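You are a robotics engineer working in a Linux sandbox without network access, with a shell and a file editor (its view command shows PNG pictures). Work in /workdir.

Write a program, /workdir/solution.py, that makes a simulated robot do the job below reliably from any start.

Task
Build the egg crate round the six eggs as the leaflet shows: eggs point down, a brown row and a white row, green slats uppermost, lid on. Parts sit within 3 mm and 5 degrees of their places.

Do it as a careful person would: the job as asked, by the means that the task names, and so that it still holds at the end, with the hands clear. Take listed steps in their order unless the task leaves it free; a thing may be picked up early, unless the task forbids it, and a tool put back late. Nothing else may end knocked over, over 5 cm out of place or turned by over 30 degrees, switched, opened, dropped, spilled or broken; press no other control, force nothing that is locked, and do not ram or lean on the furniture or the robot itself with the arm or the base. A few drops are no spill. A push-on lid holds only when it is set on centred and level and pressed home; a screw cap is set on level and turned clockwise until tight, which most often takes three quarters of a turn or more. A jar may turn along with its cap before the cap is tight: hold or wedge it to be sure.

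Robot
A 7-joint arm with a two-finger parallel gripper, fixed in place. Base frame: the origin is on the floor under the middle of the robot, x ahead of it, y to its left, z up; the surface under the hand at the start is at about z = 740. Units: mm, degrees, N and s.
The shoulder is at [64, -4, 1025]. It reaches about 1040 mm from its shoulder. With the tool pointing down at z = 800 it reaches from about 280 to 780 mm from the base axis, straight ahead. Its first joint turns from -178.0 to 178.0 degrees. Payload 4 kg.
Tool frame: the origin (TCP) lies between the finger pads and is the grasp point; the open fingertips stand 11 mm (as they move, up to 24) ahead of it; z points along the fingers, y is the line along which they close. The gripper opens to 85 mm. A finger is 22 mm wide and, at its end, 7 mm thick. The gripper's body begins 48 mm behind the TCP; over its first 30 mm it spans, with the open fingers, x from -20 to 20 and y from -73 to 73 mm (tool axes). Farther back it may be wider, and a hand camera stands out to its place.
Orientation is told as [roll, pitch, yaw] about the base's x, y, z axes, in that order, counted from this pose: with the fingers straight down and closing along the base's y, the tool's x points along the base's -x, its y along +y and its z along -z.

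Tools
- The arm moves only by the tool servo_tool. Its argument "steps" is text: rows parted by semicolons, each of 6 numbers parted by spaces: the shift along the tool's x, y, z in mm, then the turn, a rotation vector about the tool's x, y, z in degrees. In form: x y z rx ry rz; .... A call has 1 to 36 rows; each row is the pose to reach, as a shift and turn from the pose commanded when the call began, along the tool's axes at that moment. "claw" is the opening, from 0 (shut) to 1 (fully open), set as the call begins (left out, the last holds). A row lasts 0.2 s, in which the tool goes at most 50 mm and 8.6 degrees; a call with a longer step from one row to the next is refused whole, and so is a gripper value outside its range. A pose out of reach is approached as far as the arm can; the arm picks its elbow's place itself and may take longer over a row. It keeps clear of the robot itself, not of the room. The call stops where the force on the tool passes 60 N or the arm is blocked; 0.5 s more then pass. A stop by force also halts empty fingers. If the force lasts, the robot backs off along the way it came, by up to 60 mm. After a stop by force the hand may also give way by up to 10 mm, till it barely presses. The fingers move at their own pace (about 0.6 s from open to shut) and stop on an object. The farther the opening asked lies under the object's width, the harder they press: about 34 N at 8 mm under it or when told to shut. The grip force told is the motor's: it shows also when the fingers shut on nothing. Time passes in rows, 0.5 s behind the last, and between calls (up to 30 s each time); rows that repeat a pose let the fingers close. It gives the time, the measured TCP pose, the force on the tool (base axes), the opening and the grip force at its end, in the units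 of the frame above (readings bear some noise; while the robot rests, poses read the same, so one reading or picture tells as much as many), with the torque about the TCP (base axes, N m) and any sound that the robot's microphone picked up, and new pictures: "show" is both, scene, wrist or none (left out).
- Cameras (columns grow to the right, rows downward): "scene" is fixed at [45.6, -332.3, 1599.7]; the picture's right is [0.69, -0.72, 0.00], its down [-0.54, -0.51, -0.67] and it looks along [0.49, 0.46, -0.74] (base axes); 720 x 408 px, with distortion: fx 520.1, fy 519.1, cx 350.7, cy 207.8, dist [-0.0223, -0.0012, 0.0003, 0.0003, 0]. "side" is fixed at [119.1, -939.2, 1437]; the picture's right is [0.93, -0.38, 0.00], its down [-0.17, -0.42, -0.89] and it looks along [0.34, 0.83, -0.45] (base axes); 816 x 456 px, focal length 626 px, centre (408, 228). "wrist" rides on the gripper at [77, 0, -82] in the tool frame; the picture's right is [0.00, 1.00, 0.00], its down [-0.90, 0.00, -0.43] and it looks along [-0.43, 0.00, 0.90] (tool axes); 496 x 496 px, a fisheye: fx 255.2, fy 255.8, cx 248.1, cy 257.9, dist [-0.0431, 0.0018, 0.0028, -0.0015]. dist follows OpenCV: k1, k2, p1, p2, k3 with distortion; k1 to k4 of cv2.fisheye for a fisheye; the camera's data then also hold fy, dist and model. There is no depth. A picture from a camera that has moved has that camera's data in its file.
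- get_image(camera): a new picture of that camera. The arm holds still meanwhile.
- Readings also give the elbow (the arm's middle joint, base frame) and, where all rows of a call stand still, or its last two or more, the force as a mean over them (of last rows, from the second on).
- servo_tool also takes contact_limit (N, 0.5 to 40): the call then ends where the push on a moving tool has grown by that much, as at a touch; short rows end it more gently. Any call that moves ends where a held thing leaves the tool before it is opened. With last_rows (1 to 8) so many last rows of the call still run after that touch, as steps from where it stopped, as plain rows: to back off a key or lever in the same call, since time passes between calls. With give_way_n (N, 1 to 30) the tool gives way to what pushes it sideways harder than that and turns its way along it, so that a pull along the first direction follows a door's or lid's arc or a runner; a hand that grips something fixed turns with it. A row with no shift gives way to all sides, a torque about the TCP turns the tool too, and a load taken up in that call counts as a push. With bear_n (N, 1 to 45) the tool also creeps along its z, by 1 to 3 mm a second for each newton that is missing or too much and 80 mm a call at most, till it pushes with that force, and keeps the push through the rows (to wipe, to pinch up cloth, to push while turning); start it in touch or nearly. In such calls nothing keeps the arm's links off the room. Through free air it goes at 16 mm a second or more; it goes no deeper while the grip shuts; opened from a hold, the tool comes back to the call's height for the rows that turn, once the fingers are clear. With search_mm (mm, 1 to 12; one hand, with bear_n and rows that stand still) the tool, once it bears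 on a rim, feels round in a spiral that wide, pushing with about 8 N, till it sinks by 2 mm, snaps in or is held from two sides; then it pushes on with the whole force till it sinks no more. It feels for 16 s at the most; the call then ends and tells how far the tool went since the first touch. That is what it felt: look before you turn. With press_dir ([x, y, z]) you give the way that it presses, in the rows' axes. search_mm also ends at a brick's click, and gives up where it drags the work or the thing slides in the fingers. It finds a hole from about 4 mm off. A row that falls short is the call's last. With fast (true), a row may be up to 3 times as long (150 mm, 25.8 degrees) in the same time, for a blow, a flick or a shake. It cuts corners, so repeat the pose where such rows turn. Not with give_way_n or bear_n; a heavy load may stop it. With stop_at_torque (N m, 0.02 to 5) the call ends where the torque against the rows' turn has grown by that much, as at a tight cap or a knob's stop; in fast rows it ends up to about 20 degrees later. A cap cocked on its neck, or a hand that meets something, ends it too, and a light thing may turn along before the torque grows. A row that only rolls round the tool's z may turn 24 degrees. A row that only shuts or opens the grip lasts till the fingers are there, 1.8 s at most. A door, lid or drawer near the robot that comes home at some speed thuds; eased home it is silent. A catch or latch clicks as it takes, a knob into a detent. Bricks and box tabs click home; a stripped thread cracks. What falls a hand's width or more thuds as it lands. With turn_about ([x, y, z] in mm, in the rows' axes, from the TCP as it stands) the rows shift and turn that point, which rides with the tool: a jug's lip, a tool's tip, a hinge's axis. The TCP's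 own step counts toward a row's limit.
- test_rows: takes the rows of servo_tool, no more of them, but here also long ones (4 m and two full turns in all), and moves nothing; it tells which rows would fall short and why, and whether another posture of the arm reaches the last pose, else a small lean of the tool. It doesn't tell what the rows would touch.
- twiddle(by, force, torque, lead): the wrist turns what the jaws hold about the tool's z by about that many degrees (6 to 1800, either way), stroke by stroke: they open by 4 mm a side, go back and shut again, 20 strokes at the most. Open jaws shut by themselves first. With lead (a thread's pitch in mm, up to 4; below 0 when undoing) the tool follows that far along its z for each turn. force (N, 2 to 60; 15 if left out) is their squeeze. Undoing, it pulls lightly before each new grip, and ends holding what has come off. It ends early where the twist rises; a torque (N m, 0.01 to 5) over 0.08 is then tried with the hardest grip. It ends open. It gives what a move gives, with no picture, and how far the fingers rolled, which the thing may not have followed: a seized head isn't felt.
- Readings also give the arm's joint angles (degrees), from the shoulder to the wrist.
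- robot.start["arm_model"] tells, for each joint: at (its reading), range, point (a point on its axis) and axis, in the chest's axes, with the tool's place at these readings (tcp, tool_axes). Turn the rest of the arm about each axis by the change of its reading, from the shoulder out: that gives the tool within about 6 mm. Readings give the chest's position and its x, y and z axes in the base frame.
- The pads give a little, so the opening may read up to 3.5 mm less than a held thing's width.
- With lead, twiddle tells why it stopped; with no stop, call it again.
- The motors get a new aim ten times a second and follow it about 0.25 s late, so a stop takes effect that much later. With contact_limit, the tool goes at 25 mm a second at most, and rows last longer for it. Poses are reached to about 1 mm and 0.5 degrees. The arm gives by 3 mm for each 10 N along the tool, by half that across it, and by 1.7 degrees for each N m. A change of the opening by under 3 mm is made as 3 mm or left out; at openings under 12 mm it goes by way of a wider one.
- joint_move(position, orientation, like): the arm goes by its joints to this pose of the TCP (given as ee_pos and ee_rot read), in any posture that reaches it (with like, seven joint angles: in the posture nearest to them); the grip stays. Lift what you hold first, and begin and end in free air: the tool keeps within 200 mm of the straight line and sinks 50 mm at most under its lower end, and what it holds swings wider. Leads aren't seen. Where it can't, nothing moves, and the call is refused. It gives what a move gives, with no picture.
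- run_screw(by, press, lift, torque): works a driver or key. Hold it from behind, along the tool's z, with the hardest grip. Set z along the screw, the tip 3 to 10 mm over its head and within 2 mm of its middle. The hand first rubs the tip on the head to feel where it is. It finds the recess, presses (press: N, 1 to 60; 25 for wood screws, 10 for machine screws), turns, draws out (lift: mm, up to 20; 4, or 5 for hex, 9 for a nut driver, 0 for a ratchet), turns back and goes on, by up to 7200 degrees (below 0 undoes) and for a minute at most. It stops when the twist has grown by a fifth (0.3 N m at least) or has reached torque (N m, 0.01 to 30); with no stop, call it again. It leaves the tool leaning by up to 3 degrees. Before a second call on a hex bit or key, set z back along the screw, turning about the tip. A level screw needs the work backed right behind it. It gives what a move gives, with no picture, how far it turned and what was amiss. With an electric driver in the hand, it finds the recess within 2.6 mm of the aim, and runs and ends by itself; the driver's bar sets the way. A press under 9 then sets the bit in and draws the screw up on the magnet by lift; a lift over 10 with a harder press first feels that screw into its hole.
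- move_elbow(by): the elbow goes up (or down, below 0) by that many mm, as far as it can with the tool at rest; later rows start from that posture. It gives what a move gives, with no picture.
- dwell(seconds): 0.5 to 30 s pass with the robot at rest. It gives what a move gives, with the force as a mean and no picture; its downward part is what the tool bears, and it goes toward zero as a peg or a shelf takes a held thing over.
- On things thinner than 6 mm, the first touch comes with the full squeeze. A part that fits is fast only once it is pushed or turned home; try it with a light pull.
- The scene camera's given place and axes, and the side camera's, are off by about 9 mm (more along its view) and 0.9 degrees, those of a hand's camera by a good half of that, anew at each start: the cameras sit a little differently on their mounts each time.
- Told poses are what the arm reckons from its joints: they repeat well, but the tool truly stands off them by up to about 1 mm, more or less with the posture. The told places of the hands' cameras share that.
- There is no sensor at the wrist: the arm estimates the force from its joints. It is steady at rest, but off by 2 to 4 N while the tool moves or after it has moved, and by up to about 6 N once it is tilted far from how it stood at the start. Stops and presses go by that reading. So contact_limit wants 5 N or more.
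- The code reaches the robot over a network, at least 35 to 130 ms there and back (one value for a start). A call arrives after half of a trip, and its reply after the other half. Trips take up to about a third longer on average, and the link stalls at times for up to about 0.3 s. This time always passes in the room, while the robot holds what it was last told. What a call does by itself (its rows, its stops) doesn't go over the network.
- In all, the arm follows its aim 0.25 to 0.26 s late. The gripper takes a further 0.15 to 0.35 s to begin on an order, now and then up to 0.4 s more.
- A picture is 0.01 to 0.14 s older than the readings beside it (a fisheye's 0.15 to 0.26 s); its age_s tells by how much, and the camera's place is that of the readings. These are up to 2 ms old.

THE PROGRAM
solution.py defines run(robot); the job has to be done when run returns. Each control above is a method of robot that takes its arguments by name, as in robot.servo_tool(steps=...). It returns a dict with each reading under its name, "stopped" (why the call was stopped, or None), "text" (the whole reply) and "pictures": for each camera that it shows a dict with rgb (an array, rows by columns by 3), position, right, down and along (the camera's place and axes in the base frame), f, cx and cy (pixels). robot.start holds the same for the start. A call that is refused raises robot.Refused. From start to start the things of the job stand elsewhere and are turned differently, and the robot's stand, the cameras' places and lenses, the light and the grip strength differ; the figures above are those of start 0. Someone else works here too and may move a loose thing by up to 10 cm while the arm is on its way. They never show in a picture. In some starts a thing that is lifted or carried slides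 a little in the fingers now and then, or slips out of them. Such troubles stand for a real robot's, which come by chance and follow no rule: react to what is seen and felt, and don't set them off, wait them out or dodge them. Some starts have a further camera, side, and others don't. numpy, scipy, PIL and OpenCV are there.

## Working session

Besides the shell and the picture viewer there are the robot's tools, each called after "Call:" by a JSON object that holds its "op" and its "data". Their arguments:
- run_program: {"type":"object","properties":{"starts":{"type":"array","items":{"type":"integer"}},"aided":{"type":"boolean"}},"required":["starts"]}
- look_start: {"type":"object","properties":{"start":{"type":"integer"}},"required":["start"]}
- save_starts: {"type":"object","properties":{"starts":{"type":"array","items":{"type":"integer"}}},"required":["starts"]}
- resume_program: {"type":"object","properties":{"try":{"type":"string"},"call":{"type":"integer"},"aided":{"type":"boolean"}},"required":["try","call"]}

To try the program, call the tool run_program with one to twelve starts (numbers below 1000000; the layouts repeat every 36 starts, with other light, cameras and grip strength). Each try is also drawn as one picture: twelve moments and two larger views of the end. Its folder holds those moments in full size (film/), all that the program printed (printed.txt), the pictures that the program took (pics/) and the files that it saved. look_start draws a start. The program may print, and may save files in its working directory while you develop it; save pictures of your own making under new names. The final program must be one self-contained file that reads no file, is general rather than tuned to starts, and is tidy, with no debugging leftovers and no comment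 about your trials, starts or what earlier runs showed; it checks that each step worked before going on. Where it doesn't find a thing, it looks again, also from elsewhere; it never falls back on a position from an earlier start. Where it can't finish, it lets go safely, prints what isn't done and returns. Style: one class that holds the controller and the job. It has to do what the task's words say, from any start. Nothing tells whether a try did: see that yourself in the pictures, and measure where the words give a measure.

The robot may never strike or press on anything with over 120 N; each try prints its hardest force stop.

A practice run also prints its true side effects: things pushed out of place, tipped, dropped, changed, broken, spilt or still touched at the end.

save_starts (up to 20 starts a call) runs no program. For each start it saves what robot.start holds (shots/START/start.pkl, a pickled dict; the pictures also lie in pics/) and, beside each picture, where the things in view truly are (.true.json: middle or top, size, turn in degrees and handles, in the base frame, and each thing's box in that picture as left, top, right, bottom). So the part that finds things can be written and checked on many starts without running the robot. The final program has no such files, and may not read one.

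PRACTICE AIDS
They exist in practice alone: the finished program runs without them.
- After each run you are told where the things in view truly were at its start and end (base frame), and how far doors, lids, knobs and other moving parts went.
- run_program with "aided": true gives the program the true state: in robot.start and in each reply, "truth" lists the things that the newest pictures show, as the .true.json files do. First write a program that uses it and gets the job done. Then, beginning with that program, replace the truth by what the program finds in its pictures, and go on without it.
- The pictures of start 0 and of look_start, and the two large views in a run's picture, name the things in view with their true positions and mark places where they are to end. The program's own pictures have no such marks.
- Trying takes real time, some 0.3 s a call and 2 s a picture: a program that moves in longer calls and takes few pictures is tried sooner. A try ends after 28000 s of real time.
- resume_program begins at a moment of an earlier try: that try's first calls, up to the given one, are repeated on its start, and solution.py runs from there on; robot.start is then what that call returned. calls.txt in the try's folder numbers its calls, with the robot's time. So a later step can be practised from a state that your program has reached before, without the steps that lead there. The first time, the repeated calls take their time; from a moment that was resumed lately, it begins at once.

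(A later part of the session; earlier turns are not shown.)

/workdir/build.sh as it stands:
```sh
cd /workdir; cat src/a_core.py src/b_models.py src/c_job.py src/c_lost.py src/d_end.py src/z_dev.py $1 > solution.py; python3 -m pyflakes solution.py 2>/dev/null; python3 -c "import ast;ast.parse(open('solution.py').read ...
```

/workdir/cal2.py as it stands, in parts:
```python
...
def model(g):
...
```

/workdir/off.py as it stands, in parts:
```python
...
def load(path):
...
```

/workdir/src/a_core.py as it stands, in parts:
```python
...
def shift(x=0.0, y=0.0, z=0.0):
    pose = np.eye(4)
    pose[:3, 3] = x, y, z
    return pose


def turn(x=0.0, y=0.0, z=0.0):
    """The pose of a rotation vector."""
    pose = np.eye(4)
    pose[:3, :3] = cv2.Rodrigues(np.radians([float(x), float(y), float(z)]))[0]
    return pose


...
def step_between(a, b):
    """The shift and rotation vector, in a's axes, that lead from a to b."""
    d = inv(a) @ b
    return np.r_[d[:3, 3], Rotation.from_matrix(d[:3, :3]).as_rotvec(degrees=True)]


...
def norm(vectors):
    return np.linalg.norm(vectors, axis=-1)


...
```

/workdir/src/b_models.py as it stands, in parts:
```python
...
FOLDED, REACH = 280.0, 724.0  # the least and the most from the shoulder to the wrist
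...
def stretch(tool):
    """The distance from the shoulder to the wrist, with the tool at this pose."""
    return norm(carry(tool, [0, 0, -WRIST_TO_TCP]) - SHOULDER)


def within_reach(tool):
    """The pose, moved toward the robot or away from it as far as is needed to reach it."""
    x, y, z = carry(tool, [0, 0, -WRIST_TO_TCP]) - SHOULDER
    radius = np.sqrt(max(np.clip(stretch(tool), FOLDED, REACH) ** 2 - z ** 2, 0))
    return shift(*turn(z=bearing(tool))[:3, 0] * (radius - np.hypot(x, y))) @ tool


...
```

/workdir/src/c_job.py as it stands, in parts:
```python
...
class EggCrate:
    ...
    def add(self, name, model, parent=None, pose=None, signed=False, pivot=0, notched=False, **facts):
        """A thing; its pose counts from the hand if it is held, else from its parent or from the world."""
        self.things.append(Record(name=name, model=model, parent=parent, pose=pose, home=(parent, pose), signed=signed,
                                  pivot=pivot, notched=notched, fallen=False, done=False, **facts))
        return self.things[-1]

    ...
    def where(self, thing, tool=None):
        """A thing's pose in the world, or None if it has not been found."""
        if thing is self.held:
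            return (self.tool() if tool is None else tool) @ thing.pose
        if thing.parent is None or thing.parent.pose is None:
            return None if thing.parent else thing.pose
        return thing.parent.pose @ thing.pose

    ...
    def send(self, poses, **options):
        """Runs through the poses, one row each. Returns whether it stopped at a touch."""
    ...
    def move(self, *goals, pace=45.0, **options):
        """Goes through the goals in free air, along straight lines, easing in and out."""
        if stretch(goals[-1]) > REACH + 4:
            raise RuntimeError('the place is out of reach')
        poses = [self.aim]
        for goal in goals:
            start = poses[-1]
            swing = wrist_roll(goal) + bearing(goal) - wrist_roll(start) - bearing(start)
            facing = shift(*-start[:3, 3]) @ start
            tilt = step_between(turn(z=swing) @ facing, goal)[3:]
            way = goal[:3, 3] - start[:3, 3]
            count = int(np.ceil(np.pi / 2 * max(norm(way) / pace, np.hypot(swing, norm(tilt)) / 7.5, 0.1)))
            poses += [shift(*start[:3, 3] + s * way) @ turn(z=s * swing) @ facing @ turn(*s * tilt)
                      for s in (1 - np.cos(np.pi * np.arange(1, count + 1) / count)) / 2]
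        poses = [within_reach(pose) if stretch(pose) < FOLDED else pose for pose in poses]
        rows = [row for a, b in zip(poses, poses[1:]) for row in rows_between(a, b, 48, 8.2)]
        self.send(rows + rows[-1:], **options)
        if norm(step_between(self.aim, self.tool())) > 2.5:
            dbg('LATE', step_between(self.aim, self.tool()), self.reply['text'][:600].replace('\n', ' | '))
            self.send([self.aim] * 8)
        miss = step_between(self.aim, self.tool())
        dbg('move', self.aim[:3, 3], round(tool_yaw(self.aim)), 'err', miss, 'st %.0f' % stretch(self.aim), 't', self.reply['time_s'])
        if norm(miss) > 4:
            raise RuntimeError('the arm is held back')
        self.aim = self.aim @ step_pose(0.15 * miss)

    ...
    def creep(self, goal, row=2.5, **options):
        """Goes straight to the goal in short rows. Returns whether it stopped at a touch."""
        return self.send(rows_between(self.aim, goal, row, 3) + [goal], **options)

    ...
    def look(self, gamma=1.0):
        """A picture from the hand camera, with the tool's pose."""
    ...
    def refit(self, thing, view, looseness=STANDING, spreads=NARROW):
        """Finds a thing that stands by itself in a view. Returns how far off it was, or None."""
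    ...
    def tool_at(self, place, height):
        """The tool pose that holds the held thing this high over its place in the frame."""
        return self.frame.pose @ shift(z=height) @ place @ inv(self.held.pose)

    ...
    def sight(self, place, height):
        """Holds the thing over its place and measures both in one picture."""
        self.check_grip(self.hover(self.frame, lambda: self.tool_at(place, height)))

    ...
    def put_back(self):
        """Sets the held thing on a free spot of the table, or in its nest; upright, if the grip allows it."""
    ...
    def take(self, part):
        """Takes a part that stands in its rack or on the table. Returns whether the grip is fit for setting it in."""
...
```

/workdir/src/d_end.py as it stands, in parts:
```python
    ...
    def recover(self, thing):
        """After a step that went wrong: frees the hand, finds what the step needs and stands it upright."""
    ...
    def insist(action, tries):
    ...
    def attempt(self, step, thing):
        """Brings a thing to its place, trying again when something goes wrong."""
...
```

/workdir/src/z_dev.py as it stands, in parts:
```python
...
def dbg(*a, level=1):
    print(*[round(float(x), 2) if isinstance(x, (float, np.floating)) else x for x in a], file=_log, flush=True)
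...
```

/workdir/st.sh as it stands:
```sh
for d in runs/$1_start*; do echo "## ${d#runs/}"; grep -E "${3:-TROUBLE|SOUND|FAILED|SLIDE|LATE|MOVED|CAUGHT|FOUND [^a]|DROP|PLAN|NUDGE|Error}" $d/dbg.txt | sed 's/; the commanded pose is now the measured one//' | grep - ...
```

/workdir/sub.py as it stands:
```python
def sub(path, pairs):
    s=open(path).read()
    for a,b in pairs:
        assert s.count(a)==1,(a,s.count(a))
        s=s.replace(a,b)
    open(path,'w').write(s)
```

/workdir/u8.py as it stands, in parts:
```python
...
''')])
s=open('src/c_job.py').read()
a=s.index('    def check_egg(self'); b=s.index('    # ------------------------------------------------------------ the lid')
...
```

View /workdir/runs/031_start73/film.png

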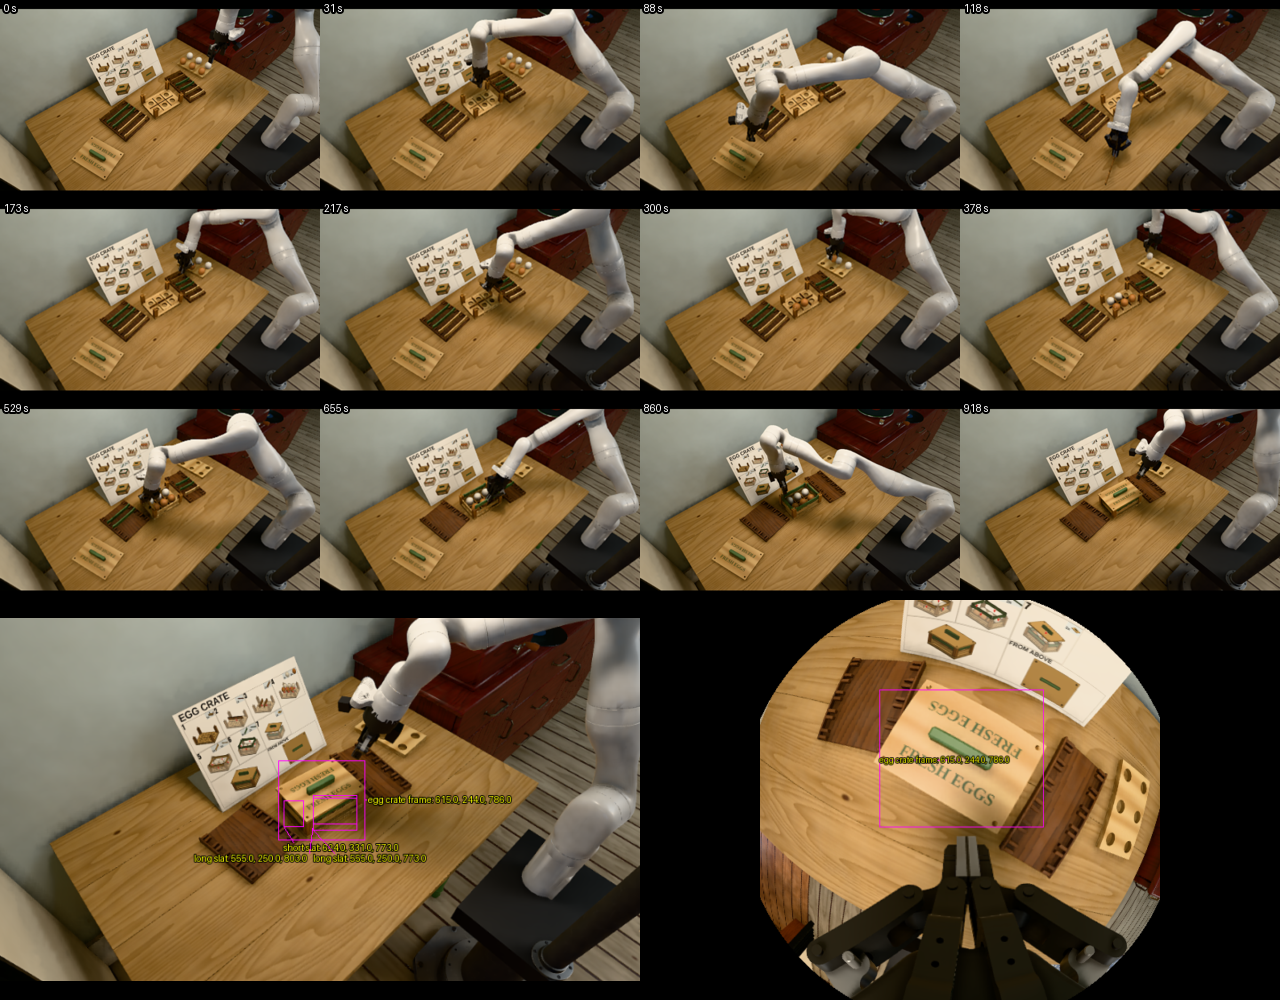

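```bash
cd /workdir; python3 - <<'E'
from sub import sub
sub('src/c_job.py',[("poses = [within_reach(pose) if stretch(pose) < FOLDED else pose for pose in poses]","poses = [pose if FOLDED < stretch(pose) < REACH + 4 else within_reach(pose) for pose in poses]")])
E
for r in 029_start89 029_start90; do echo "#### $r"; n=$(grep -n "does not go down" runs/$r/dbg.txt | head -1 | cut -d: -f1); sed -n "$((n-32)),$((n+2))p" runs/$r/dbg.txt | grep -v "^   after" | cut -c1-230; done
```

```text
#### 029_start89
move [623.22 200.16 864.76] -75 err [-0.23  0.01 -0.2   0.07 -0.21 -0.06] st 613 t 520.4
  fit 133 view 80 frame [-1.57  0.13  0.23  0.01  0.01  0.35] share 0.78/391
  fit 134 view 80 long plain slat [-0.19  0.79 -1.95  0.05  0.    0.07] share 0.94/199
LEFT long plain slat [-0.19  0.79 -1.95  0.05  0.    0.07] 0.94 199
   IN long slat 1.3 59.7 33.5 t0; long divider -0.0 -0.2 20.5 t0; cross divider -27.9 0.4 20.5 t0; cross divider 28.1 0.2 20.5 t0; brown egg -55.7 -28.2 35.5 t0; brown egg 56.4 -28.5 35.5 t0; brown egg 0.4 -28.3 35.5 t0; white egg
===== long plain slat 520.4
GRIP long plain slat (15, 0, 0)
move [610.65 456.68 827.24] -87 err [-0.63  0.42  0.39 -0.08 -0.08  0.04] st 678 t 524.2
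  fit 135 view 81 long rack [ 0.31  0.11 -0.33  0.01  0.    0.11] share 0.84/618
  fit 136 view 81 long plain slat [ 0.18 -0.08 -0.   -0.    0.   -0.04] share 1.00/122
move [610.76 456.23 801.9 ] -87 err [-0.02 -0.56  0.1  -0.17 -0.07  0.13] st 675 t 525.7
gripped long plain slat 6.1 31.4 [ 0.25  0.17  0.25 -0.13 -0.1   0.13]
move [610.78 456.28 831.92] -87 err [ 0.25 -0.17 -0.43 -0.15  0.04  0.11] st 679 t 531.4
  TRUTH long slat off [-0.61  0.78 -1.45] tilt 1 w 6.1 t 531.4
  fit 137 view 82 long plain slat [ 0.68 -0.23 -0.   -0.   -0.01 -0.11] share 0.87/89
move [566.   217.81 877.41] -74 err [ 0.11  0.41 -0.48  0.04 -0.06  0.31] st 567 t 535.1
  TRUTH long slat off [-1.05  0.59 -0.93] tilt 0 w 6.1 t 535.1
  fit 138 view 83 frame [-0.07  0.22  0.1   0.02 -0.01 -0.16] share 0.86/248
END long plain slat -0.2
move [566.24 217.93 865.18] -74 err [ 0.37  0.69  0.18  0.04 -0.15  0.16] st 564 t 536.4
  TRUTH long slat off [-0.37  0.05 -1.13] tilt 0 w 6.1 t 536.4
  fit 139 view 84 frame [-0.34  0.18  0.07  0.02 -0.01  0.08] share 0.86/234
END long plain slat -0.0
move [566.57 217.48 861.91] -74 err [ 0.05  0.13 -0.28  0.15 -0.13 -0.24] st 564 t 537.8
STOPPED stopped in row 8: the force on the tool changed by as much as was asked; the commanded pose now lies on the row's line, as far along as the tool got [566.0, 219.3, 843.9] [-0.8, -0.2, 4.2] 6.1 t 554.6
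down [-0.99 -0.12 48.27 -0.1  -0.21  0.07] [-0.8, -0.2, 4.2]
CAUGHT long plain slat 48.27
STOPPED stopped in row 11: the force on the tool changed by as much as was asked; the commanded pose now lies on the row's line, as far along as the tool got [567.2, 216.9, 824.8] [0.1, 1.9, 3.1] 6.1 t 563.6
down [ 1.57  0.46 29.18 -0.   -0.1   0.05] [0.1, 1.9, 3.1]
CAUGHT long plain slat 29.18
down [-0.79 -0.52 28.41  0.09  0.2  -0.08] [-1.8, -0.6, 14.9]
CAUGHT long plain slat 28.41
TROUBLE long plain slat it does not go down 577.2 [565.7, 218.7, 824.0]
#### 029_start90
===== white egg 383.0
move [594.94 233.67 863.74] 130 err [ 0.51 -0.18 -0.06 -0.08 -0.02 -0.18] st 602 t 385.2
  fit 118 view 69 frame [-0.06  0.07  0.08  0.02  0.05  0.05] share 0.79/421
  fit 119 view 69 white egg [ 0.   -0.    0.21  1.26  0.02 -0.  ] share 0.95/60
LEFT white egg [ 0.   -0.    0.21  1.26  0.02 -0.  ] |1.3| 0.95 60
   IN long divider 1.1 0.5 22.1 t0; cross divider -27.0 -0.1 22.1 t0; cross divider 28.2 0.0 22.1 t0; brown egg -55.6 -27.9 37.1 t0; brown egg 57.0 -28.4 38.1 t1; brown egg 0.7 -27.7 38.1 t1; white egg -54.8 28.5 37.1 t0
===== long plain slat 385.2
GRIP long plain slat (15, 0, 0)
move [440.97 449.22 825.2 ] -91 err [-0.04  0.43  0.5   0.06 -0.23  0.17] st 538 t 393.1
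  fit 120 view 70 long rack [-1.04  0.56  0.4   0.04  0.01 -0.47] share 0.87/844
  fit 121 view 70 long plain slat [ 0.05 -0.02  0.    0.    0.   -0.01] share 0.94/122
move [441.45 450.19 800.64] -92 err [ 0.44  0.23 -0.05 -0.17 -0.09  0.23] st 535 t 394.6
gripped long plain slat 6.0 33.5 [-0.07 -0.39  0.02 -0.13 -0.    0.12]
move [441.48 450.1  830.64] -92 err [-0.27  0.23 -0.13 -0.05 -0.08  0.2 ] st 540 t 400.1
  TRUTH long slat off [0.03 0.1  0.41] tilt 0 w 6.0 t 400.1
  fit 122 view 71 long plain slat [ 0.55  0.26  0.02  0.01  0.   -0.02] share 0.80/89
move [683.57 218.9  876.04] -95 err [-0.5   0.26  0.42  0.13  0.13 -0.04] st 649 t 404.3
  TRUTH long slat off [ 0.27 -0.47  0.57] tilt 0 w 6.0 t 404.3
  fit 123 view 72 frame [-0.21  0.16  0.22 -0.02  0.    0.04] share 0.87/299
END long plain slat 0.1
move [683.75 219.24 863.96] -95 err [0.09 0.13 0.7  0.11 0.21 0.06] st 647 t 405.6
  TRUTH long slat off [ 0.17 -0.57  0.77] tilt 0 w 6.0 t 405.6
  fit 124 view 73 frame [-0.05 -0.36 -0.14 -0.01 -0.03 -0.05] share 0.84/257
END long plain slat -0.1
move [683.28 218.29 860.37] -95 err [ 0.08  0.41  0.3   0.02  0.08 -0.14] st 647 t 406.9
STOPPED stopped in row 10: the force on the tool changed by as much as was asked; the commanded pose now lies on the row's line, as far along as the tool got [683.4, 219.9, 841.4] [2.1, 1.7, -0.6] 6.0 t 424.0
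down [-0.83  0.15 47.33  0.3   0.1  -0.08] [2.1, 1.7, -0.6]
CAUGHT long plain slat 47.33
down [-1.28  0.71 27.27 -0.18  0.5   0.06] [-0.6, -1.5, 5.6]
CAUGHT long plain slat 27.27
down [-1.21  0.25 27.18 -0.28  0.6   0.08] [-0.8, -0.8, 6.8]
CAUGHT long plain slat 27.18
TROUBLE long plain slat it does not go down 446.1 [683.5, 219.6, 821.4]
```

```bash
cd /workdir; for d in runs/029_start* runs/031_start*; do echo "## $d $(grep -c CAUGHT $d/dbg.txt)"; grep -E "^=====|^down|STOPPED" $d/dbg.txt | awk '/=====/{name=$2" "$3" "$4} /STOPPED/{st="S"} /^down/{ if (name ~ /long plain/) print name, st, $0; st=""}' | cut -c1-140; done
```

```text
## runs/029_start72 0
long plain slat  down [-0.11 -0.05 22.44 -0.07 -0.01  0.05] [-0.1, 0.0, 0.1]
long plain slat  down [-0.56  0.25 23.05  0.12  0.1  -0.15] [-0.1, 0.1, 0.0]
## runs/029_start73 0
long plain slat  down [-0.32 -0.07 23.15  0.03  0.09  0.12] [0.5, 1.5, 2.1]
long plain slat  down [-0.55  0.04 23.25  0.02  0.1   0.  ] [-1.0, 2.2, 1.7]
## runs/029_start76 6
long plain slat  down [-0.58 -0.43 22.72 -0.19 -0.12  0.2 ] [-1.0, 0.7, 2.8]
long plain slat  down [-0.02 -0.41 22.83  0.09  0.09 -0.19] [0.0, -4.2, 1.0]
## runs/029_start82 0
long plain slat  down [-0.23 -0.12 22.9   0.01  0.1   0.16] [-1.3, 3.1, 0.5]
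long plain slat  down [-0.42 -0.25 22.84 -0.18 -0.1  -0.13] [-2.4, -0.2, 0.4]
## runs/029_start83 0
long plain slat  down [-0.47  0.38 22.76 -0.03  0.11  0.31] [1.4, 0.9, 2.1]
long plain slat  down [-0.13 -0.03 23.1  -0.13 -0.01 -0.05] [1.4, -0.9, 0.6]
## runs/029_start84 0
## runs/029_start85 3
long plain slat  down [-0.38 -0.32 22.97  0.01  0.2  -0.06] [-0.6, -0.3, 1.4]
long plain slat  down [-0.14 -0.2  23.01 -0.09 -0.2   0.17] [0.0, -1.6, 2.1]
## runs/029_start86 0
long plain slat  down [-0.19  0.16 22.61  0.19  0.01  0.23] [-2.9, -2.2, 0.5]
long plain slat  down [-0.18 -0.08 22.6   0.    0.11 -0.28] [-0.6, -2.8, 1.1]
## runs/029_start87 0
long plain slat  down [-0.03 -0.85 23.16 -0.09  0.1   0.21] [-0.7, -1.0, -1.3]
long plain slat  down [ 0.14  0.03 23.49  0.12  0.    0.11] [-0.2, -0.7, -1.0]
## runs/029_start88 0
long plain slat  down [-0.04  0.24 22.87  0.01 -0.1  -0.12] [1.0, 1.5, -0.2]
long plain slat  down [-0.03 -0.27 22.69  0.01 -0.11 -0.18] [0.4, -1.1, 0.7]
## runs/029_start89 3
long plain slat  down [-0.06 -0.11 23.02 -0.   -0.2   0.06] [0.1, 2.6, 2.9]
long plain slat S down [-0.99 -0.12 48.27 -0.1  -0.21  0.07] [-0.8, -0.2, 4.2]
long plain slat S down [ 1.57  0.46 29.18 -0.   -0.1   0.05] [0.1, 1.9, 3.1]
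long plain slat  down [-0.79 -0.52 28.41  0.09  0.2  -0.08] [-1.8, -0.6, 14.9]
long plain slat  down [-0.42  0.31 22.66 -0.09  0.1  -0.07] [-0.7, 1.1, 1.3]
## runs/029_start90 3
long plain slat S down [-0.83  0.15 47.33  0.3   0.1  -0.08] [2.1, 1.7, -0.6]
long plain slat  down [-1.28  0.71 27.27 -0.18  0.5   0.06] [-0.6, -1.5, 5.6]
long plain slat  down [-1.21  0.25 27.18 -0.28  0.6   0.08] [-0.8, -0.8, 6.8]
long plain slat S down [ 0.07 -0.36 22.02  0.01 -0.1  -0.01] [1.7, 2.0, 0.0]
long plain slat  down [-0.32 -0.42 23.04 -0.1  -0.1  -0.18] [2.4, 0.1, -1.5]
## runs/031_start72 0
long plain slat  down [-0.06  0.16 22.52 -0.12 -0.09 -0.03] [0.8, 1.5, 1.3]
long plain slat  down [-0.51 -0.12 22.93 -0.15 -0.21  0.16] [0.5, 0.5, -0.3]
## runs/031_start73 0
long plain slat  down [-0.29  0.03 23.12  0.15  0.1   0.14] [1.2, 1.4, 1.1]
long plain slat  down [-0.32 -0.23 22.69 -0.04 -0.1  -0.03] [0.7, 0.3, 1.0]
## runs/031_start75 0
long plain slat  down [-0.55  0.13 22.23  0.09  0.1   0.21] [-1.6, 2.4, -0.3]
long plain slat  down [-0.16 -0.02 22.45  0.09  0.1   0.02] [-1.1, 3.6, 1.4]
## runs/031_start84 0
long plain slat  down [-0.28 -0.13 22.88  0.2   0.01  0.03] [-0.1, 1.6, 0.7]
long plain slat  down [-0.46 -0.08 22.81  0.2  -0.2  -0.2 ] [1.6, 0.6, 0.9]
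```

```bash
cd /workdir; for r in 029_start89 029_start90 029_start76; do echo "#### $r"; ls runs/$r/pics | grep scene; grep -A4 "does not go down" runs/$r/dbg.txt | cut -c1-150; done; n=$(grep -n "CAUGHT" runs/029_start76/dbg.txt | head -1 | cut -d: -f1); sed -n "$((n-16)),$((n+60))p" runs/029_start76/dbg.txt | grep -v "^   after" | cut -c1-170
```

```text
#### 029_start89
000_scene.json
000_scene.png
334_scene.json
334_scene.png
TROUBLE long plain slat it does not go down 577.2 [565.7, 218.7, 824.0]
   after long slat [680.0, 256.0, 773.0] -75.0 0
   after short slat [540.0, 45.0, 763.0] -90.0 0
   after long slat [564.0, 224.0, 803.0] -75.0 22
   after short slat [584.0, 45.0, 763.0] -90.0 0
#### 029_start90
000_scene.json
000_scene.png
270_scene.json
270_scene.png
399_scene.json
399_scene.png
488_scene.json
488_scene.png
TROUBLE long plain slat it does not go down 446.1 [683.5, 219.6, 821.4]
   after long slat [684.0, 224.0, 801.0] -95.0 21
   after short slat [540.0, 45.0, 763.0] -90.0 0
   after long slat [486.0, 454.0, 763.0] -92.0 0
   after short slat [584.0, 45.0, 763.0] -90.0 0
#### 029_start76
000_scene.json
000_scene.png
177_scene.json
177_scene.png
199_scene.json
199_scene.png
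444_scene.json
444_scene.png
484_scene.json
484_scene.png
TROUBLE short green slat it does not go down 775.6 [635.2, 334.0, 837.8]
   after long slat [700.0, 244.0, 773.0] -92.0 0
   after short slat [643.0, 334.0, 773.0] 179.0 0
   after long slat [580.0, 247.0, 773.0] -92.0 0
   after short slat [637.0, 158.0, 773.0] 178.0 0
--
TROUBLE short green slat it does not go down 867.9 [634.5, 333.8, 856.2]
   after long slat [699.0, 245.0, 773.0] -91.0 0
   after short slat [640.0, 334.0, 773.0] 179.0 0
   after long slat [579.0, 247.0, 773.0] -91.0 0
   after short slat [637.0, 158.0, 773.0] 179.0 0
move [650.31  19.7  800.29] -89 err [-0.18  0.48 -0.16  0.18 -0.12 -0.26] st 600 t 723.3
gripped short green slat 5.9 19.3 [-0.27  0.42  0.23  0.14 -0.1  -0.17]
move [650.29  19.7  830.34] -89 err [-0.29  0.51  0.27  0.03 -0.1  -0.12] st 604 t 728.6
  TRUTH short slat off [ -0.14  -0.69 -13.15] tilt 2 w 5.6 t 728.6
  fit 177 view 116 short green slat [-0.07  0.06 -0.01  0.   -0.    0.  ] share 0.42/74
move [636.52 334.02 876.7 ] 178 err [ 0.78 -0.2   0.11  0.21  0.3  -0.24] st 619 t 734.4
  TRUTH short slat off [ -0.03  -0.04 -12.98] tilt 2 w 5.6 t 734.4
  fit 178 view 117 frame [ 0.19 -0.39  0.29  0.02 -0.02 -0.16] share 0.72/237
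END short green slat 0.2
move [636.53 333.84 864.69] 178 err [ 0.29 -0.16 -0.04  0.15  0.26  0.08] st 616 t 735.6
  TRUTH short slat off [ -1.73  -0.35 -11.99] tilt 4 w 5.6 t 735.6
  fit 179 view 118 frame [-0.6  -0.77 -0.19  0.    0.01  0.1 ] share 0.78/236
END short green slat -0.1
move [635.04 334.42 861.18] 178 err [ 0.18 -0.19 -0.08  0.13  0.02  0.17] st 621 t 736.8
STOPPED stopped in row 11: the force on the tool changed by as much as was asked; the commanded pose now lies on the row's line, as far along as the tool got [636.2, 335.
down [-0.6  -0.76 12.98  0.   -0.1  -0.09] [-0.5, -1.6, 1.7]
CAUGHT short green slat 12.98
STOPPED stopped in row 6: the force on the tool changed by as much as was asked; the commanded pose now lies on the row's line, as far along as the tool got [635.6, 334.0
down [-0.03  0.46 13.08  0.   -0.1  -0.19] [-2.3, -2.5, 2.2]
CAUGHT short green slat 13.08
STOPPED stopped in row 6: the force on the tool changed by as much as was asked; the commanded pose now lies on the row's line, as far along as the tool got [635.3, 334.3
down [ 0.14  0.14 13.    0.    0.1   0.11] [0.9, -1.3, 4.9]
CAUGHT short green slat 13.0
TROUBLE short green slat it does not go down 775.6 [635.2, 334.0, 837.8]
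move [635.22 333.98 882.79] 179 err [-0.16  0.58  0.57 -0.1  -0.1  -0.  ] st 618 t 777.5
move [635.2  333.89 959.24] 179 err [ 0.42  0.57  0.44 -0.08 -0.18 -0.19] st 708 t 779.2
move [363.14 294.44 792.1 ] -60 err [-1.02 -0.37  0.86 -0.02 -0.23  0.04] st 416 t 786.6
STOPPED stopped in row 5: the force on the tool changed by as much as was asked; the commanded pose now lies on the row's line, as far along as the tool got [363.8, 293.7
set down [  2.38   0.2  -12.76  -0.    -0.2   -0.01] [-1.2, -3.3, 1.5]
move [363.12 294.48 790.06] -60 err [-0.05 -0.5   0.05  0.   -0.2   0.  ] st 415 t 789.3
eased [  3.33  -0.5  -12.5   -0.    -0.2   -0.01] [-0.8, -4.4, 0.0]
move [366.26 288.88 814.21] -60 err [ 0.59 -0.16 -0.45  0.1   0.23 -0.  ] st 419 t 794.4
move [365.93 289.23 859.84] -60 err [ 0.38  0.02 -0.27 -0.11 -0.   -0.  ] st 432 t 796.1
move [365.87 289.27 959.23] -60 err [-0.01 -0.32 -0.27  0.    0.4   0.11] st 486 t 797.8
unwound [8.4, 15.8, -3.1, 91.8, 3.0, 62.5, -12.5]
move [555.74 218.65 963.42] -157 err [ 0.02  0.1   0.98 -0.08 -0.18 -0.15] st 493 t 805.5
  fit 180 view 119 frame [ 0.55  0.87 -0.09 -0.    0.    0.17] share 0.78/387
move [594.46  30.46 945.56] -177 err [-0.22  0.55 -0.23 -0.16  0.05  0.12] st 479 t 808.0
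  fit 181 view 120 short rack [ 0.15  0.31  0.11  0.01 -0.   -0.02] share 0.88/316
GRIP short green slat (15, 0, 0)
move [362.71 294.29 817.32] -60 err [-0.78 -0.8   0.74  0.14 -0.29 -0.19] st 420 t 814.7
  fit 182 view 121 short green slat [-0.26 -1.32  0.   -0.01 -0.   -0.08] share 0.84/137
move [361.44 293.83 792.32] -60 err [-0.27 -0.01  0.47  0.09 -0.15  0.23] st 414 t 815.8
gripped short green slat 5.9 19.8 [-0.43  0.18  0.14 -0.15  0.    0.12]
move [361.52 293.81 822.37] -60 err [-0.35 -0.22 -0.02 -0.1  -0.03  0.09] st 420 t 821.2
  TRUTH short slat off [-0.92  0.15  0.6 ] tilt 0 w 5.9 t 821.2
  fit 183 view 122 short green slat [-0.29  0.1  -0.   -0.    0.   -0.04] share 0.65/77
move [635.61 333.88 876.7 ] 179 err [ 0.03  0.38  1.05  0.08 -0.09 -0.15] st 617 t 828.2
  TRUTH short slat off [ -0.29   0.11 -12.8 ] tilt 6 w 5.9 t 828.2
  fit 184 view 123 frame [-0.18 -0.61  0.31  0.02 -0.02 -0.14] share 0.84/246
END short green slat -0.1
move [635.08 334.13 864.8 ] 178 err [ 0.11  0.32  0.86 -0.06  0.02  0.16] st 614 t 829.4
  TRUTH short slat off [  0.35   0.39 -13.11] tilt 8 w 5.9 t 829.4
  fit 185 view 124 frame [ 0.06 -0.56 -0.03  0.03 -0.    0.16] share 0.79/232
END short green slat -0.0
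move [633.82 334.12 861.43] 179 err [-0.45 -0.37  0.44  0.03 -0.18  0.04] st 620 t 830.6
STOPPED stopped in row 5: the force on the tool changed by as much as was asked; the commanded pose now lies on the row's line, as far along as the tool got [636.3, 333.5
down [-2.13  0.36 31.28 -0.2   0.2   0.13] [-1.4, -1.8, 2.3]
CAUGHT short green slat 31.28
STOPPED stopped in row 5: the force on the tool changed by as much as was asked; the commanded pose now lies on the row's line, as far along as the tool got [634.0, 334.4
down [ 0.12 -0.3  31.69  0.09  0.3   0.25] [1.7, -3.7, 2.3]
CAUGHT short green slat 31.69
STOPPED stopped in row 5: the force on the tool changed by as much as was asked; the commanded pose now lies on the row's line, as far along as the tool got [633.3, 334.2
down [ 1.35  0.16 31.5   0.38 -0.5  -0.22] [-2.2, -3.4, 1.8]
CAUGHT short green slat 31.5
TROUBLE short green slat it does not go down 867.9 [634.5, 333.8, 856.2]
```

```bash
cd /workdir; python3 - <<'E'
import cv2,numpy as np,json
ims=[]
for f,c in (('runs/029_start89/pics/334_scene.png',(564,224,803)),('runs/029_start90/pics/270_scene.png',(684,224,801))):
    j=json.load(open(f.replace('.png','.json')))
    im=cv2.imread(f); d=np.array(c)-j['position']; p=np.array([d@j['right'],d@j['down'],d@j['along']])
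    u,v=(j['f']*p[:2]/p[2]+[j['cx'],j['cy']]).astype(int)
    ims.append(cv2.resize(im[v-70:v+50,u-75:u+75],None,fx=4.2,fy=4.2,interpolation=cv2.INTER_CUBIC))
cv2.imwrite('v/m.png',np.hstack(ims))
E
```

```text
(no output)
```

View /workdir/v/m.png

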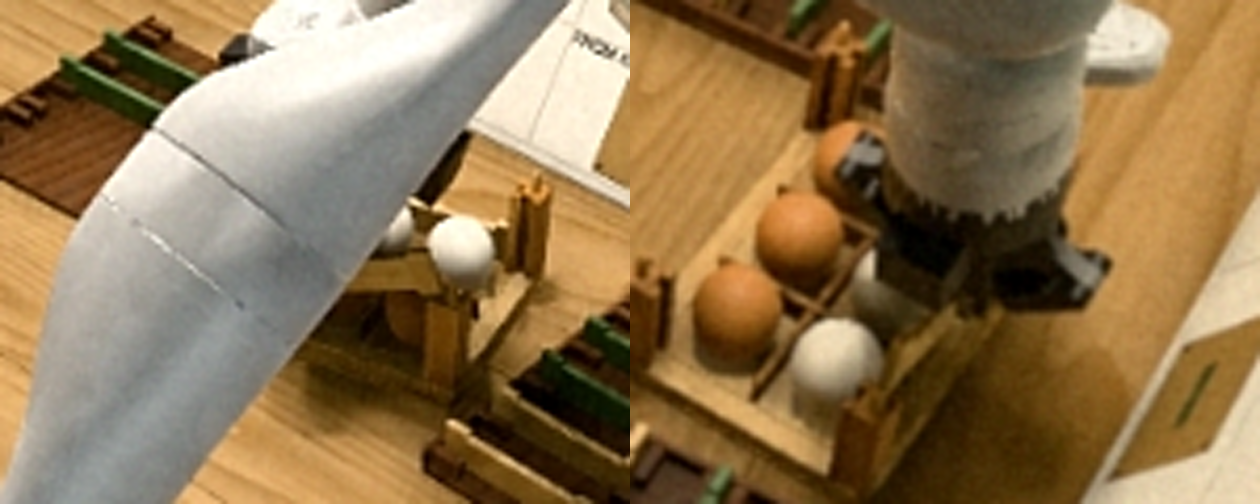

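```bash
cd /workdir; cat > x12.py <<'E'


class Threader(EggCrate):
    def thread(self, place, rim, draw, amp0, amp1, n=33):
        length = 2 * self.held.model.high[:, 0].max()

        def pose(along, side, first, second):
            pitch = turn(y=np.degrees((first - second) / length))
            return self.tool_at(place @ shift(along, side, (first + second) / 2) @ pitch, rim)

        feel = [(a * np.sin(np.radians(45 * i)), height) for i, (a, height) in enumerate(zip(np.linspace(amp0, amp1, n), np.linspace(3, -4.5, n)))]
        self.move(pose(1.5, 0, 3, 6))
        self.send([pose(1.5, side, height, 6) for side, height in feel]
                  + [pose(draw, side, -4.5, height) for side, height in feel])

    def build(self):
        self.insist(self.survey, 3)
        for step, things in (self.set_part, self.dividers), (self.set_egg, self.eggs):
            for thing in things:
                self.attempt(step, thing)
        part = self.slats[0]
        place = part.place
        rim = part.rim - place[2, 3]
        for a, s in (0, 0), (1.0, 0), (1.5, 0), (2.0, 0), (0, 1.2), (0, -1.2), (0, 1.8), (0, -1.8), (0, 2.4), (0, -2.4), (1, 1.2), (1, -1.2):
            for name, scheme in ('A', (-0.9, 1.5, 1.5)), ('B', (-1.6, 2.3, 2.3)):
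                try:
                    if not self.held:
                        self.take(part)
                        self.sight(place, 100 - place[2, 3])
                    self.sight(place, rim + 8)
                    before = self.frame.pose
                    off = place @ shift(a, s / 2) @ turn(z=np.degrees(s / 165))
                    self.thread(off, rim, *scheme)
                    self.creep(self.tool_at(off, rim - 10), contact_limit=12)
                    v = self.look()
                    c = self.where(part)[:3, 3]
                    t = min([t for t in v.truth if 'slat' in t['name']], key=lambda t: norm(c - t['centre']))
                    self.refit(self.frame, v)
                    dbg('TRIAL', name, a, s, 'tilt', t['tilt'], 'frame moved', step_between(before, self.frame.pose)[[0, 1, 5]], self.reply['ft_force'])
                    self.creep(self.tool_at(place, rim + 8))
                    if t['tilt'] >= 2:
                        self.put_back()
                except RuntimeError as trouble:
                    dbg('TROUBLE', trouble)
                    self.insist(lambda: self.recover(part), 5)


def run(robot):
    Threader(robot).build()
E
sh build.sh x12.py
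```

```text
(no output)
```

Call:
{"op": "run_program", "data": {"starts": [89,72], "aided": true}}

```text
start 89: the program ran to its end; ended at 1025 s after 474 calls; force stops 0; side effects: ec long0 is still touched; picture: runs/032_start89/film.png
truly, at the start (base frame, mm): egg crate frame middle [622.0, 238.0, 786.0], turned -75.0 degrees; long slat middle [604.0, 462.0, 763.0], turned -87.0 degrees; short slat middle [540.0, 45.0, 763.0], turned -90.0 degrees; long slat middle [648.0, 465.0, 763.0], turned -87.0 degrees; short slat middle [584.0, 45.0, 763.0], turned -90.0 degrees; long slat middle [692.0, 467.0, 763.0], turned -87.0 degrees; short slat middle [628.0, 45.0, 763.0], turned -90.0 degrees; long slat middle [736.0, 469.0, 763.0], turned -87.0 degrees; short slat middle [672.0, 45.0, 763.0], turned -90.0 degrees; long divider middle [780.0, 471.0, 762.0], turned -87.0 degrees; cross divider middle [716.0, 45.0, 762.0], turned -90.0 degrees; cross divider middle [760.0, 45.0, 762.0], turned -90.0 degrees; brown egg middle [479.0, -69.0, 776.0], turned -109.0 degrees; brown egg middle [551.0, -94.0, 776.0], turned -109.0 degrees; brown egg middle [623.0, -119.0, 776.0], turned -109.0 degrees; white egg middle [455.0, -141.0, 776.0], turned -109.0 degrees
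truly, at the end (base frame, mm): egg crate frame middle [616.0, 258.0, 786.0], turned -70.0 degrees; long slat middle [672.0, 280.0, 842.0], turned -69.0 degrees; short slat middle [540.0, 45.0, 763.0], turned -90.0 degrees; long slat middle [610.0, 464.0, 763.0], turned -87.0 degrees; short slat middle [584.0, 45.0, 763.0], turned -90.0 degrees; long slat middle [654.0, 466.0, 763.0], turned -87.0 degrees; short slat middle [627.0, 45.0, 763.0], turned -90.0 degrees; long slat middle [698.0, 469.0, 763.0], turned -87.0 degrees; short slat middle [671.0, 45.0, 763.0], turned -90.0 degrees; long divider middle [616.0, 257.0, 760.0], turned -70.0 degrees; cross divider middle [606.0, 284.0, 760.0], turned -160.0 degrees; cross divider middle [626.0, 231.0, 760.0], turned -160.0 degrees; brown egg middle [570.0, 301.0, 775.0], turned 65.0 degrees; brown egg middle [609.0, 196.0, 775.0], turned 155.0 degrees; brown egg middle [590.0, 248.0, 775.0], turned -115.0 degrees; white egg middle [642.0, 268.0, 775.0], turned -115.0 degrees

start 72: the program ran to its end; ended at 1140 s after 551 calls; force stops 0; side effects: none; picture: runs/032_start72/film.png
truly, at the start (base frame, mm): egg crate frame middle [651.0, 237.0, 786.0], turned -87.0 degrees; long slat middle [541.0, 463.0, 763.0], turned -88.0 degrees; short slat middle [548.0, 37.0, 763.0], turned -86.0 degrees; long slat middle [585.0, 464.0, 763.0], turned -88.0 degrees; short slat middle [592.0, 41.0, 763.0], turned -86.0 degrees; long slat middle [629.0, 465.0, 763.0], turned -88.0 degrees; short slat middle [636.0, 44.0, 763.0], turned -86.0 degrees; long slat middle [673.0, 466.0, 763.0], turned -88.0 degrees; short slat middle [680.0, 47.0, 763.0], turned -86.0 degrees; long divider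 middle [717.0, 467.0, 762.0], turned -88.0 degrees; cross divider middle [724.0, 50.0, 762.0], turned -86.0 degrees; cross divider middle [768.0, 53.0, 762.0], turned -86.0 degrees; brown egg middle [502.0, -155.0, 776.0], turned -61.0 degrees; brown egg middle [568.0, -117.0, 776.0], turned -61.0 degrees; brown egg middle [635.0, -80.0, 776.0], turned -61.0 degrees; white egg middle [540.0, -221.0, 776.0], turned -61.0 degrees
truly, at the end (base frame, mm): egg crate frame middle [646.0, 248.0, 786.0], turned -85.0 degrees; long slat middle [358.0, 541.0, 755.0], turned -60.0 degrees; short slat middle [548.0, 38.0, 763.0], turned -86.0 degrees; long slat middle [585.0, 464.0, 763.0], turned -89.0 degrees; short slat middle [592.0, 41.0, 763.0], turned -86.0 degrees; long slat middle [629.0, 465.0, 763.0], turned -89.0 degrees; short slat middle [636.0, 44.0, 763.0], turned -86.0 degrees; long slat middle [673.0, 466.0, 763.0], turned -89.0 degrees; short slat middle [679.0, 47.0, 763.0], turned -86.0 degrees; long divider middle [646.0, 247.0, 760.0], turned -85.0 degrees; cross divider middle [644.0, 276.0, 760.0], turned -175.0 degrees; cross divider middle [649.0, 220.0, 760.0], turned -175.0 degrees; brown egg middle [614.0, 301.0, 775.0], turned 110.0 degrees; brown egg middle [624.0, 189.0, 775.0], turned 173.0 degrees; brown egg middle [618.0, 246.0, 775.0], turned -100.0 degrees; white egg middle [670.0, 306.0, 775.0], turned 20.0 degrees
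```

```bash
cd /workdir; sh st.sh 032 130 "TRIAL|TROUBLE"
```

```text
## 032_start72
TRIAL A 0 0 tilt 0 frame moved [-0.84 -0.36  0.07] [0.0, 0.3, -2.3]
TRIAL B 0 0 tilt 1 frame moved [-1.74 -0.75 -0.02] [0.1, 2.7, 1.9]
TRIAL A 1.0 0 tilt 1 frame moved [-0.29 -0.17 -0.04] [0.2, 2.9, 0.7]
TRIAL B 1.0 0 tilt 2 frame moved [-0.73 -0.18  0.08] [0.7, 3.2, 2.6]
TRIAL A 1.5 0 tilt 0 frame moved [ 0.3  -1.1  -0.14] [-0.1, 2.9, 0.1]
TRIAL B 1.5 0 tilt 1 frame moved [-0.06 -0.96 -0.13] [-1.9, 0.9, 0.8]
TRIAL A 2.0 0 tilt 0 frame moved [ 0.09 -0.01 -0.17] [0.5, 3.0, -0.9]
TRIAL B 2.0 0 tilt 0 frame moved [ 0.13 -0.29 -0.11] [-0.4, 3.1, 1.3]
TRIAL A 0 1.2 tilt 0 frame moved [-0.85  0.16  0.45] [0.3, 0.8, -0.4]
TRIAL B 0 1.2 tilt 0 frame moved [-1.76  0.56  0.27] [-0.9, 1.2, -0.8]
TRIAL A 0 -1.2 tilt 6 frame moved [-0.79  0.06  0.25] [-0.1, 1.9, 2.2]
TRIAL B 0 -1.2 tilt 0 frame moved [-1.74 -1.44 -0.2 ] [0.2, 1.7, 1.2]
TRIAL A 0 1.8 tilt 0 frame moved [-0.67  0.56  0.33] [-0.4, 2.4, 0.3]
TRIAL B 0 1.8 tilt 0 frame moved [-1.21 -0.17  0.4 ] [-0.1, 2.5, 0.0]
TRIAL A 0 -1.8 tilt 6 frame moved [-0.82 -0.06  0.31] [-1.0, 2.4, 0.6]
TRIAL B 0 -1.8 tilt 6 frame moved [-1.87  0.45  0.65] [0.1, 2.2, 2.2]
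TRIAL A 0 2.4 tilt 1 frame moved [-0.7   0.44  0.48] [-0.9, 1.4, -0.2]
TRIAL B 0 2.4 tilt 0 frame moved [-1.24  0.35  0.58] [0.3, 1.5, 1.1]
TRIAL A 0 -2.4 tilt 6 frame moved [-1.06  0.05  0.31] [0.2, 2.4, 2.3]
TRIAL B 0 -2.4 tilt 6 frame moved [-2.16  0.41 -0.02] [1.4, 3.2, 2.8]
TRIAL A 1 1.2 tilt 0 frame moved [-0.02 -0.17  0.07] [0.8, 0.9, -0.6]
TRIAL B 1 1.2 tilt 0 frame moved [-0.31  0.05  0.08] [0.4, 2.7, 0.2]
TRIAL A 1 -1.2 tilt 6 frame moved [ 0.29 -0.18 -0.05] [0.6, 2.5, 2.3]
TRIAL B 1 -1.2 tilt 6 frame moved [-0.67 -0.36  0.31] [0.4, 0.6, 3.0]
## 032_start89
TRIAL A 0 0 tilt 0 frame moved [-1.49 -0.1   0.24] [-0.3, 2.4, 2.6]
TRIAL B 0 0 tilt 0 frame moved [-2.26 -0.29  0.24] [-1.1, 3.4, 1.0]
TRIAL A 1.0 0 tilt 0 frame moved [-0.25  0.01  0.23] [0.1, 1.0, -0.6]
TRIAL B 1.0 0 tilt 0 frame moved [-1.37 -0.33  0.24] [-0.8, 3.6, 2.5]
TRIAL A 1.5 0 tilt 0 frame moved [-0.24  0.05  0.23] [-0.6, 1.9, 2.3]
TRIAL B 1.5 0 tilt 0 frame moved [-0.76 -0.83  0.23] [-2.6, 2.0, 2.7]
TRIAL A 2.0 0 tilt 0 frame moved [0.13 0.29 0.16] [0.7, 2.9, 1.1]
TRIAL B 2.0 0 tilt 0 frame moved [-0.48  0.33  0.2 ] [-0.5, 3.6, 2.0]
TRIAL A 0 1.2 tilt 0 frame moved [-1.56  0.72  0.75] [-0.7, 2.4, 1.2]
TRIAL B 0 1.2 tilt 0 frame moved [-1.9   0.42  0.72] [-0.6, 3.3, 1.8]
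TRIAL A 0 -1.2 tilt 0 frame moved [-1.05 -0.81  0.11] [1.6, 0.0, 3.1]
TRIAL B 0 -1.2 tilt 0 frame moved [-2.47 -0.1  -0.03] [1.0, 1.5, 0.7]
TRIAL A 0 1.8 tilt 0 frame moved [-1.24  1.27  0.69] [-2.6, 3.7, 0.1]
TRIAL B 0 1.8 tilt 0 frame moved [-1.88  0.53  0.84] [-1.6, 1.7, 1.7]
TRIAL A 0 -1.8 tilt 1 frame moved [-1.17 -0.99 -0.08] [-1.3, 1.9, -1.6]
TRIAL B 0 -1.8 tilt 5 frame moved [-1.84  0.47  0.59] [-1.0, 1.2, 4.6]
TRIAL A 0 2.4 tilt 0 frame moved [-0.82  0.35  0.64] [-0.8, 1.0, 0.6]
TRIAL B 0 2.4 tilt 0 frame moved [-1.84  0.65  0.7 ] [-1.1, 2.5, 2.3]
TRIAL A 0 -2.4 tilt 5 frame moved [-1.16 -0.3   0.33] [-1.9, 2.9, 6.4]
TRIAL B 0 -2.4 tilt 4 frame moved [-2.47  0.41  0.39] [-0.8, 1.5, 6.5]
TRIAL A 1 1.2 tilt 0 frame moved [ 0.06 -0.26  0.27] [-0.8, 2.4, 1.7]
TRIAL B 1 1.2 tilt 0 frame moved [-0.19 -0.46  0.58] [-1.2, 5.0, 1.8]
TRIAL A 1 -1.2 tilt 0 frame moved [-0.95 -0.98 -0.39] [-1.1, 0.2, 1.2]
TRIAL B 1 -1.2 tilt 0 frame moved [-1.56 -1.02 -0.28] [-3.2, 4.3, 0.6]
```

```bash
cd /workdir; python3 - <<'E'
from sub import sub
s=open('x12.py').read()
a=s.index("    def thread("); b=s.index("    def build(")
s=s[:a]+'''    def thread(self, place, rim, draw, amp, roll):
        length = 2 * self.held.model.high[:, 0].max()

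        def pose(along, first, second):
            side, height = np.add(first, second) / 2
            swing, slope = np.degrees(np.subtract(second, first) / length)
            return self.tool_at(place @ shift(along, side, height) @ turn(roll, -slope, swing), rim)

        feel = [(min(amp, (36 - i) / 3) * np.sin(np.radians(45 * i)), height) for i, height in enumerate(np.linspace(2.5, -4.5, 37))]
        self.move(pose(1.5, feel[0], (0, 6)))
        self.send([pose(1.5, end, (0, 6)) for end in feel] + [pose(draw, feel[-1], end) for end in feel])

'''+s[b:]
s=s.replace("""        part = self.slats[0]
        place = part.place
        rim = part.rim - place[2, 3]
        for a, s in (0, 0), (1.0, 0), (1.5, 0), (2.0, 0), (0, 1.2), (0, -1.2), (0, 1.8), (0, -1.8), (0, 2.4), (0, -2.4), (1, 1.2), (1, -1.2):
            for name, scheme in ('A', (-0.9, 1.5, 1.5)), ('B', (-1.6, 2.3, 2.3)):
""","""        part = self.slats[0]
        rim = part.rim - part.place[2, 3]
        for a, f, s in (0, 0, 0), (2, 0, 0), (-1.5, 0, 0), (0, 0, 1.8), (0, 0, -1.8), (0, 0, 2.6), (0, 0, -2.6), (0, 1.8, 1.8), (0, -1.8, -1.8), (0, 1.5, -1.5), (0, -1.5, 1.5):
            for name, place in ('far ', self.slats[0].place), ('near', self.slats[1].place):
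                scheme = -0.4, 2.5, 0
""")
s=s.replace("""                        self.take(part)
                        self.sight(place, 100 - place[2, 3])
""","""                        self.take(part)
                    self.sight(place, 100 - place[2, 3])
""")
s=s.replace("shift(a, s / 2) @ turn(z=np.degrees(s / 165))","shift(a, (s + f) / 2) @ turn(z=np.degrees((s - f) / 165))").replace("name, a, s,","name, a, f, s,")
open('x12.py','w').write(s)
E
sh build.sh x12.py
```

```text
(no output)
```

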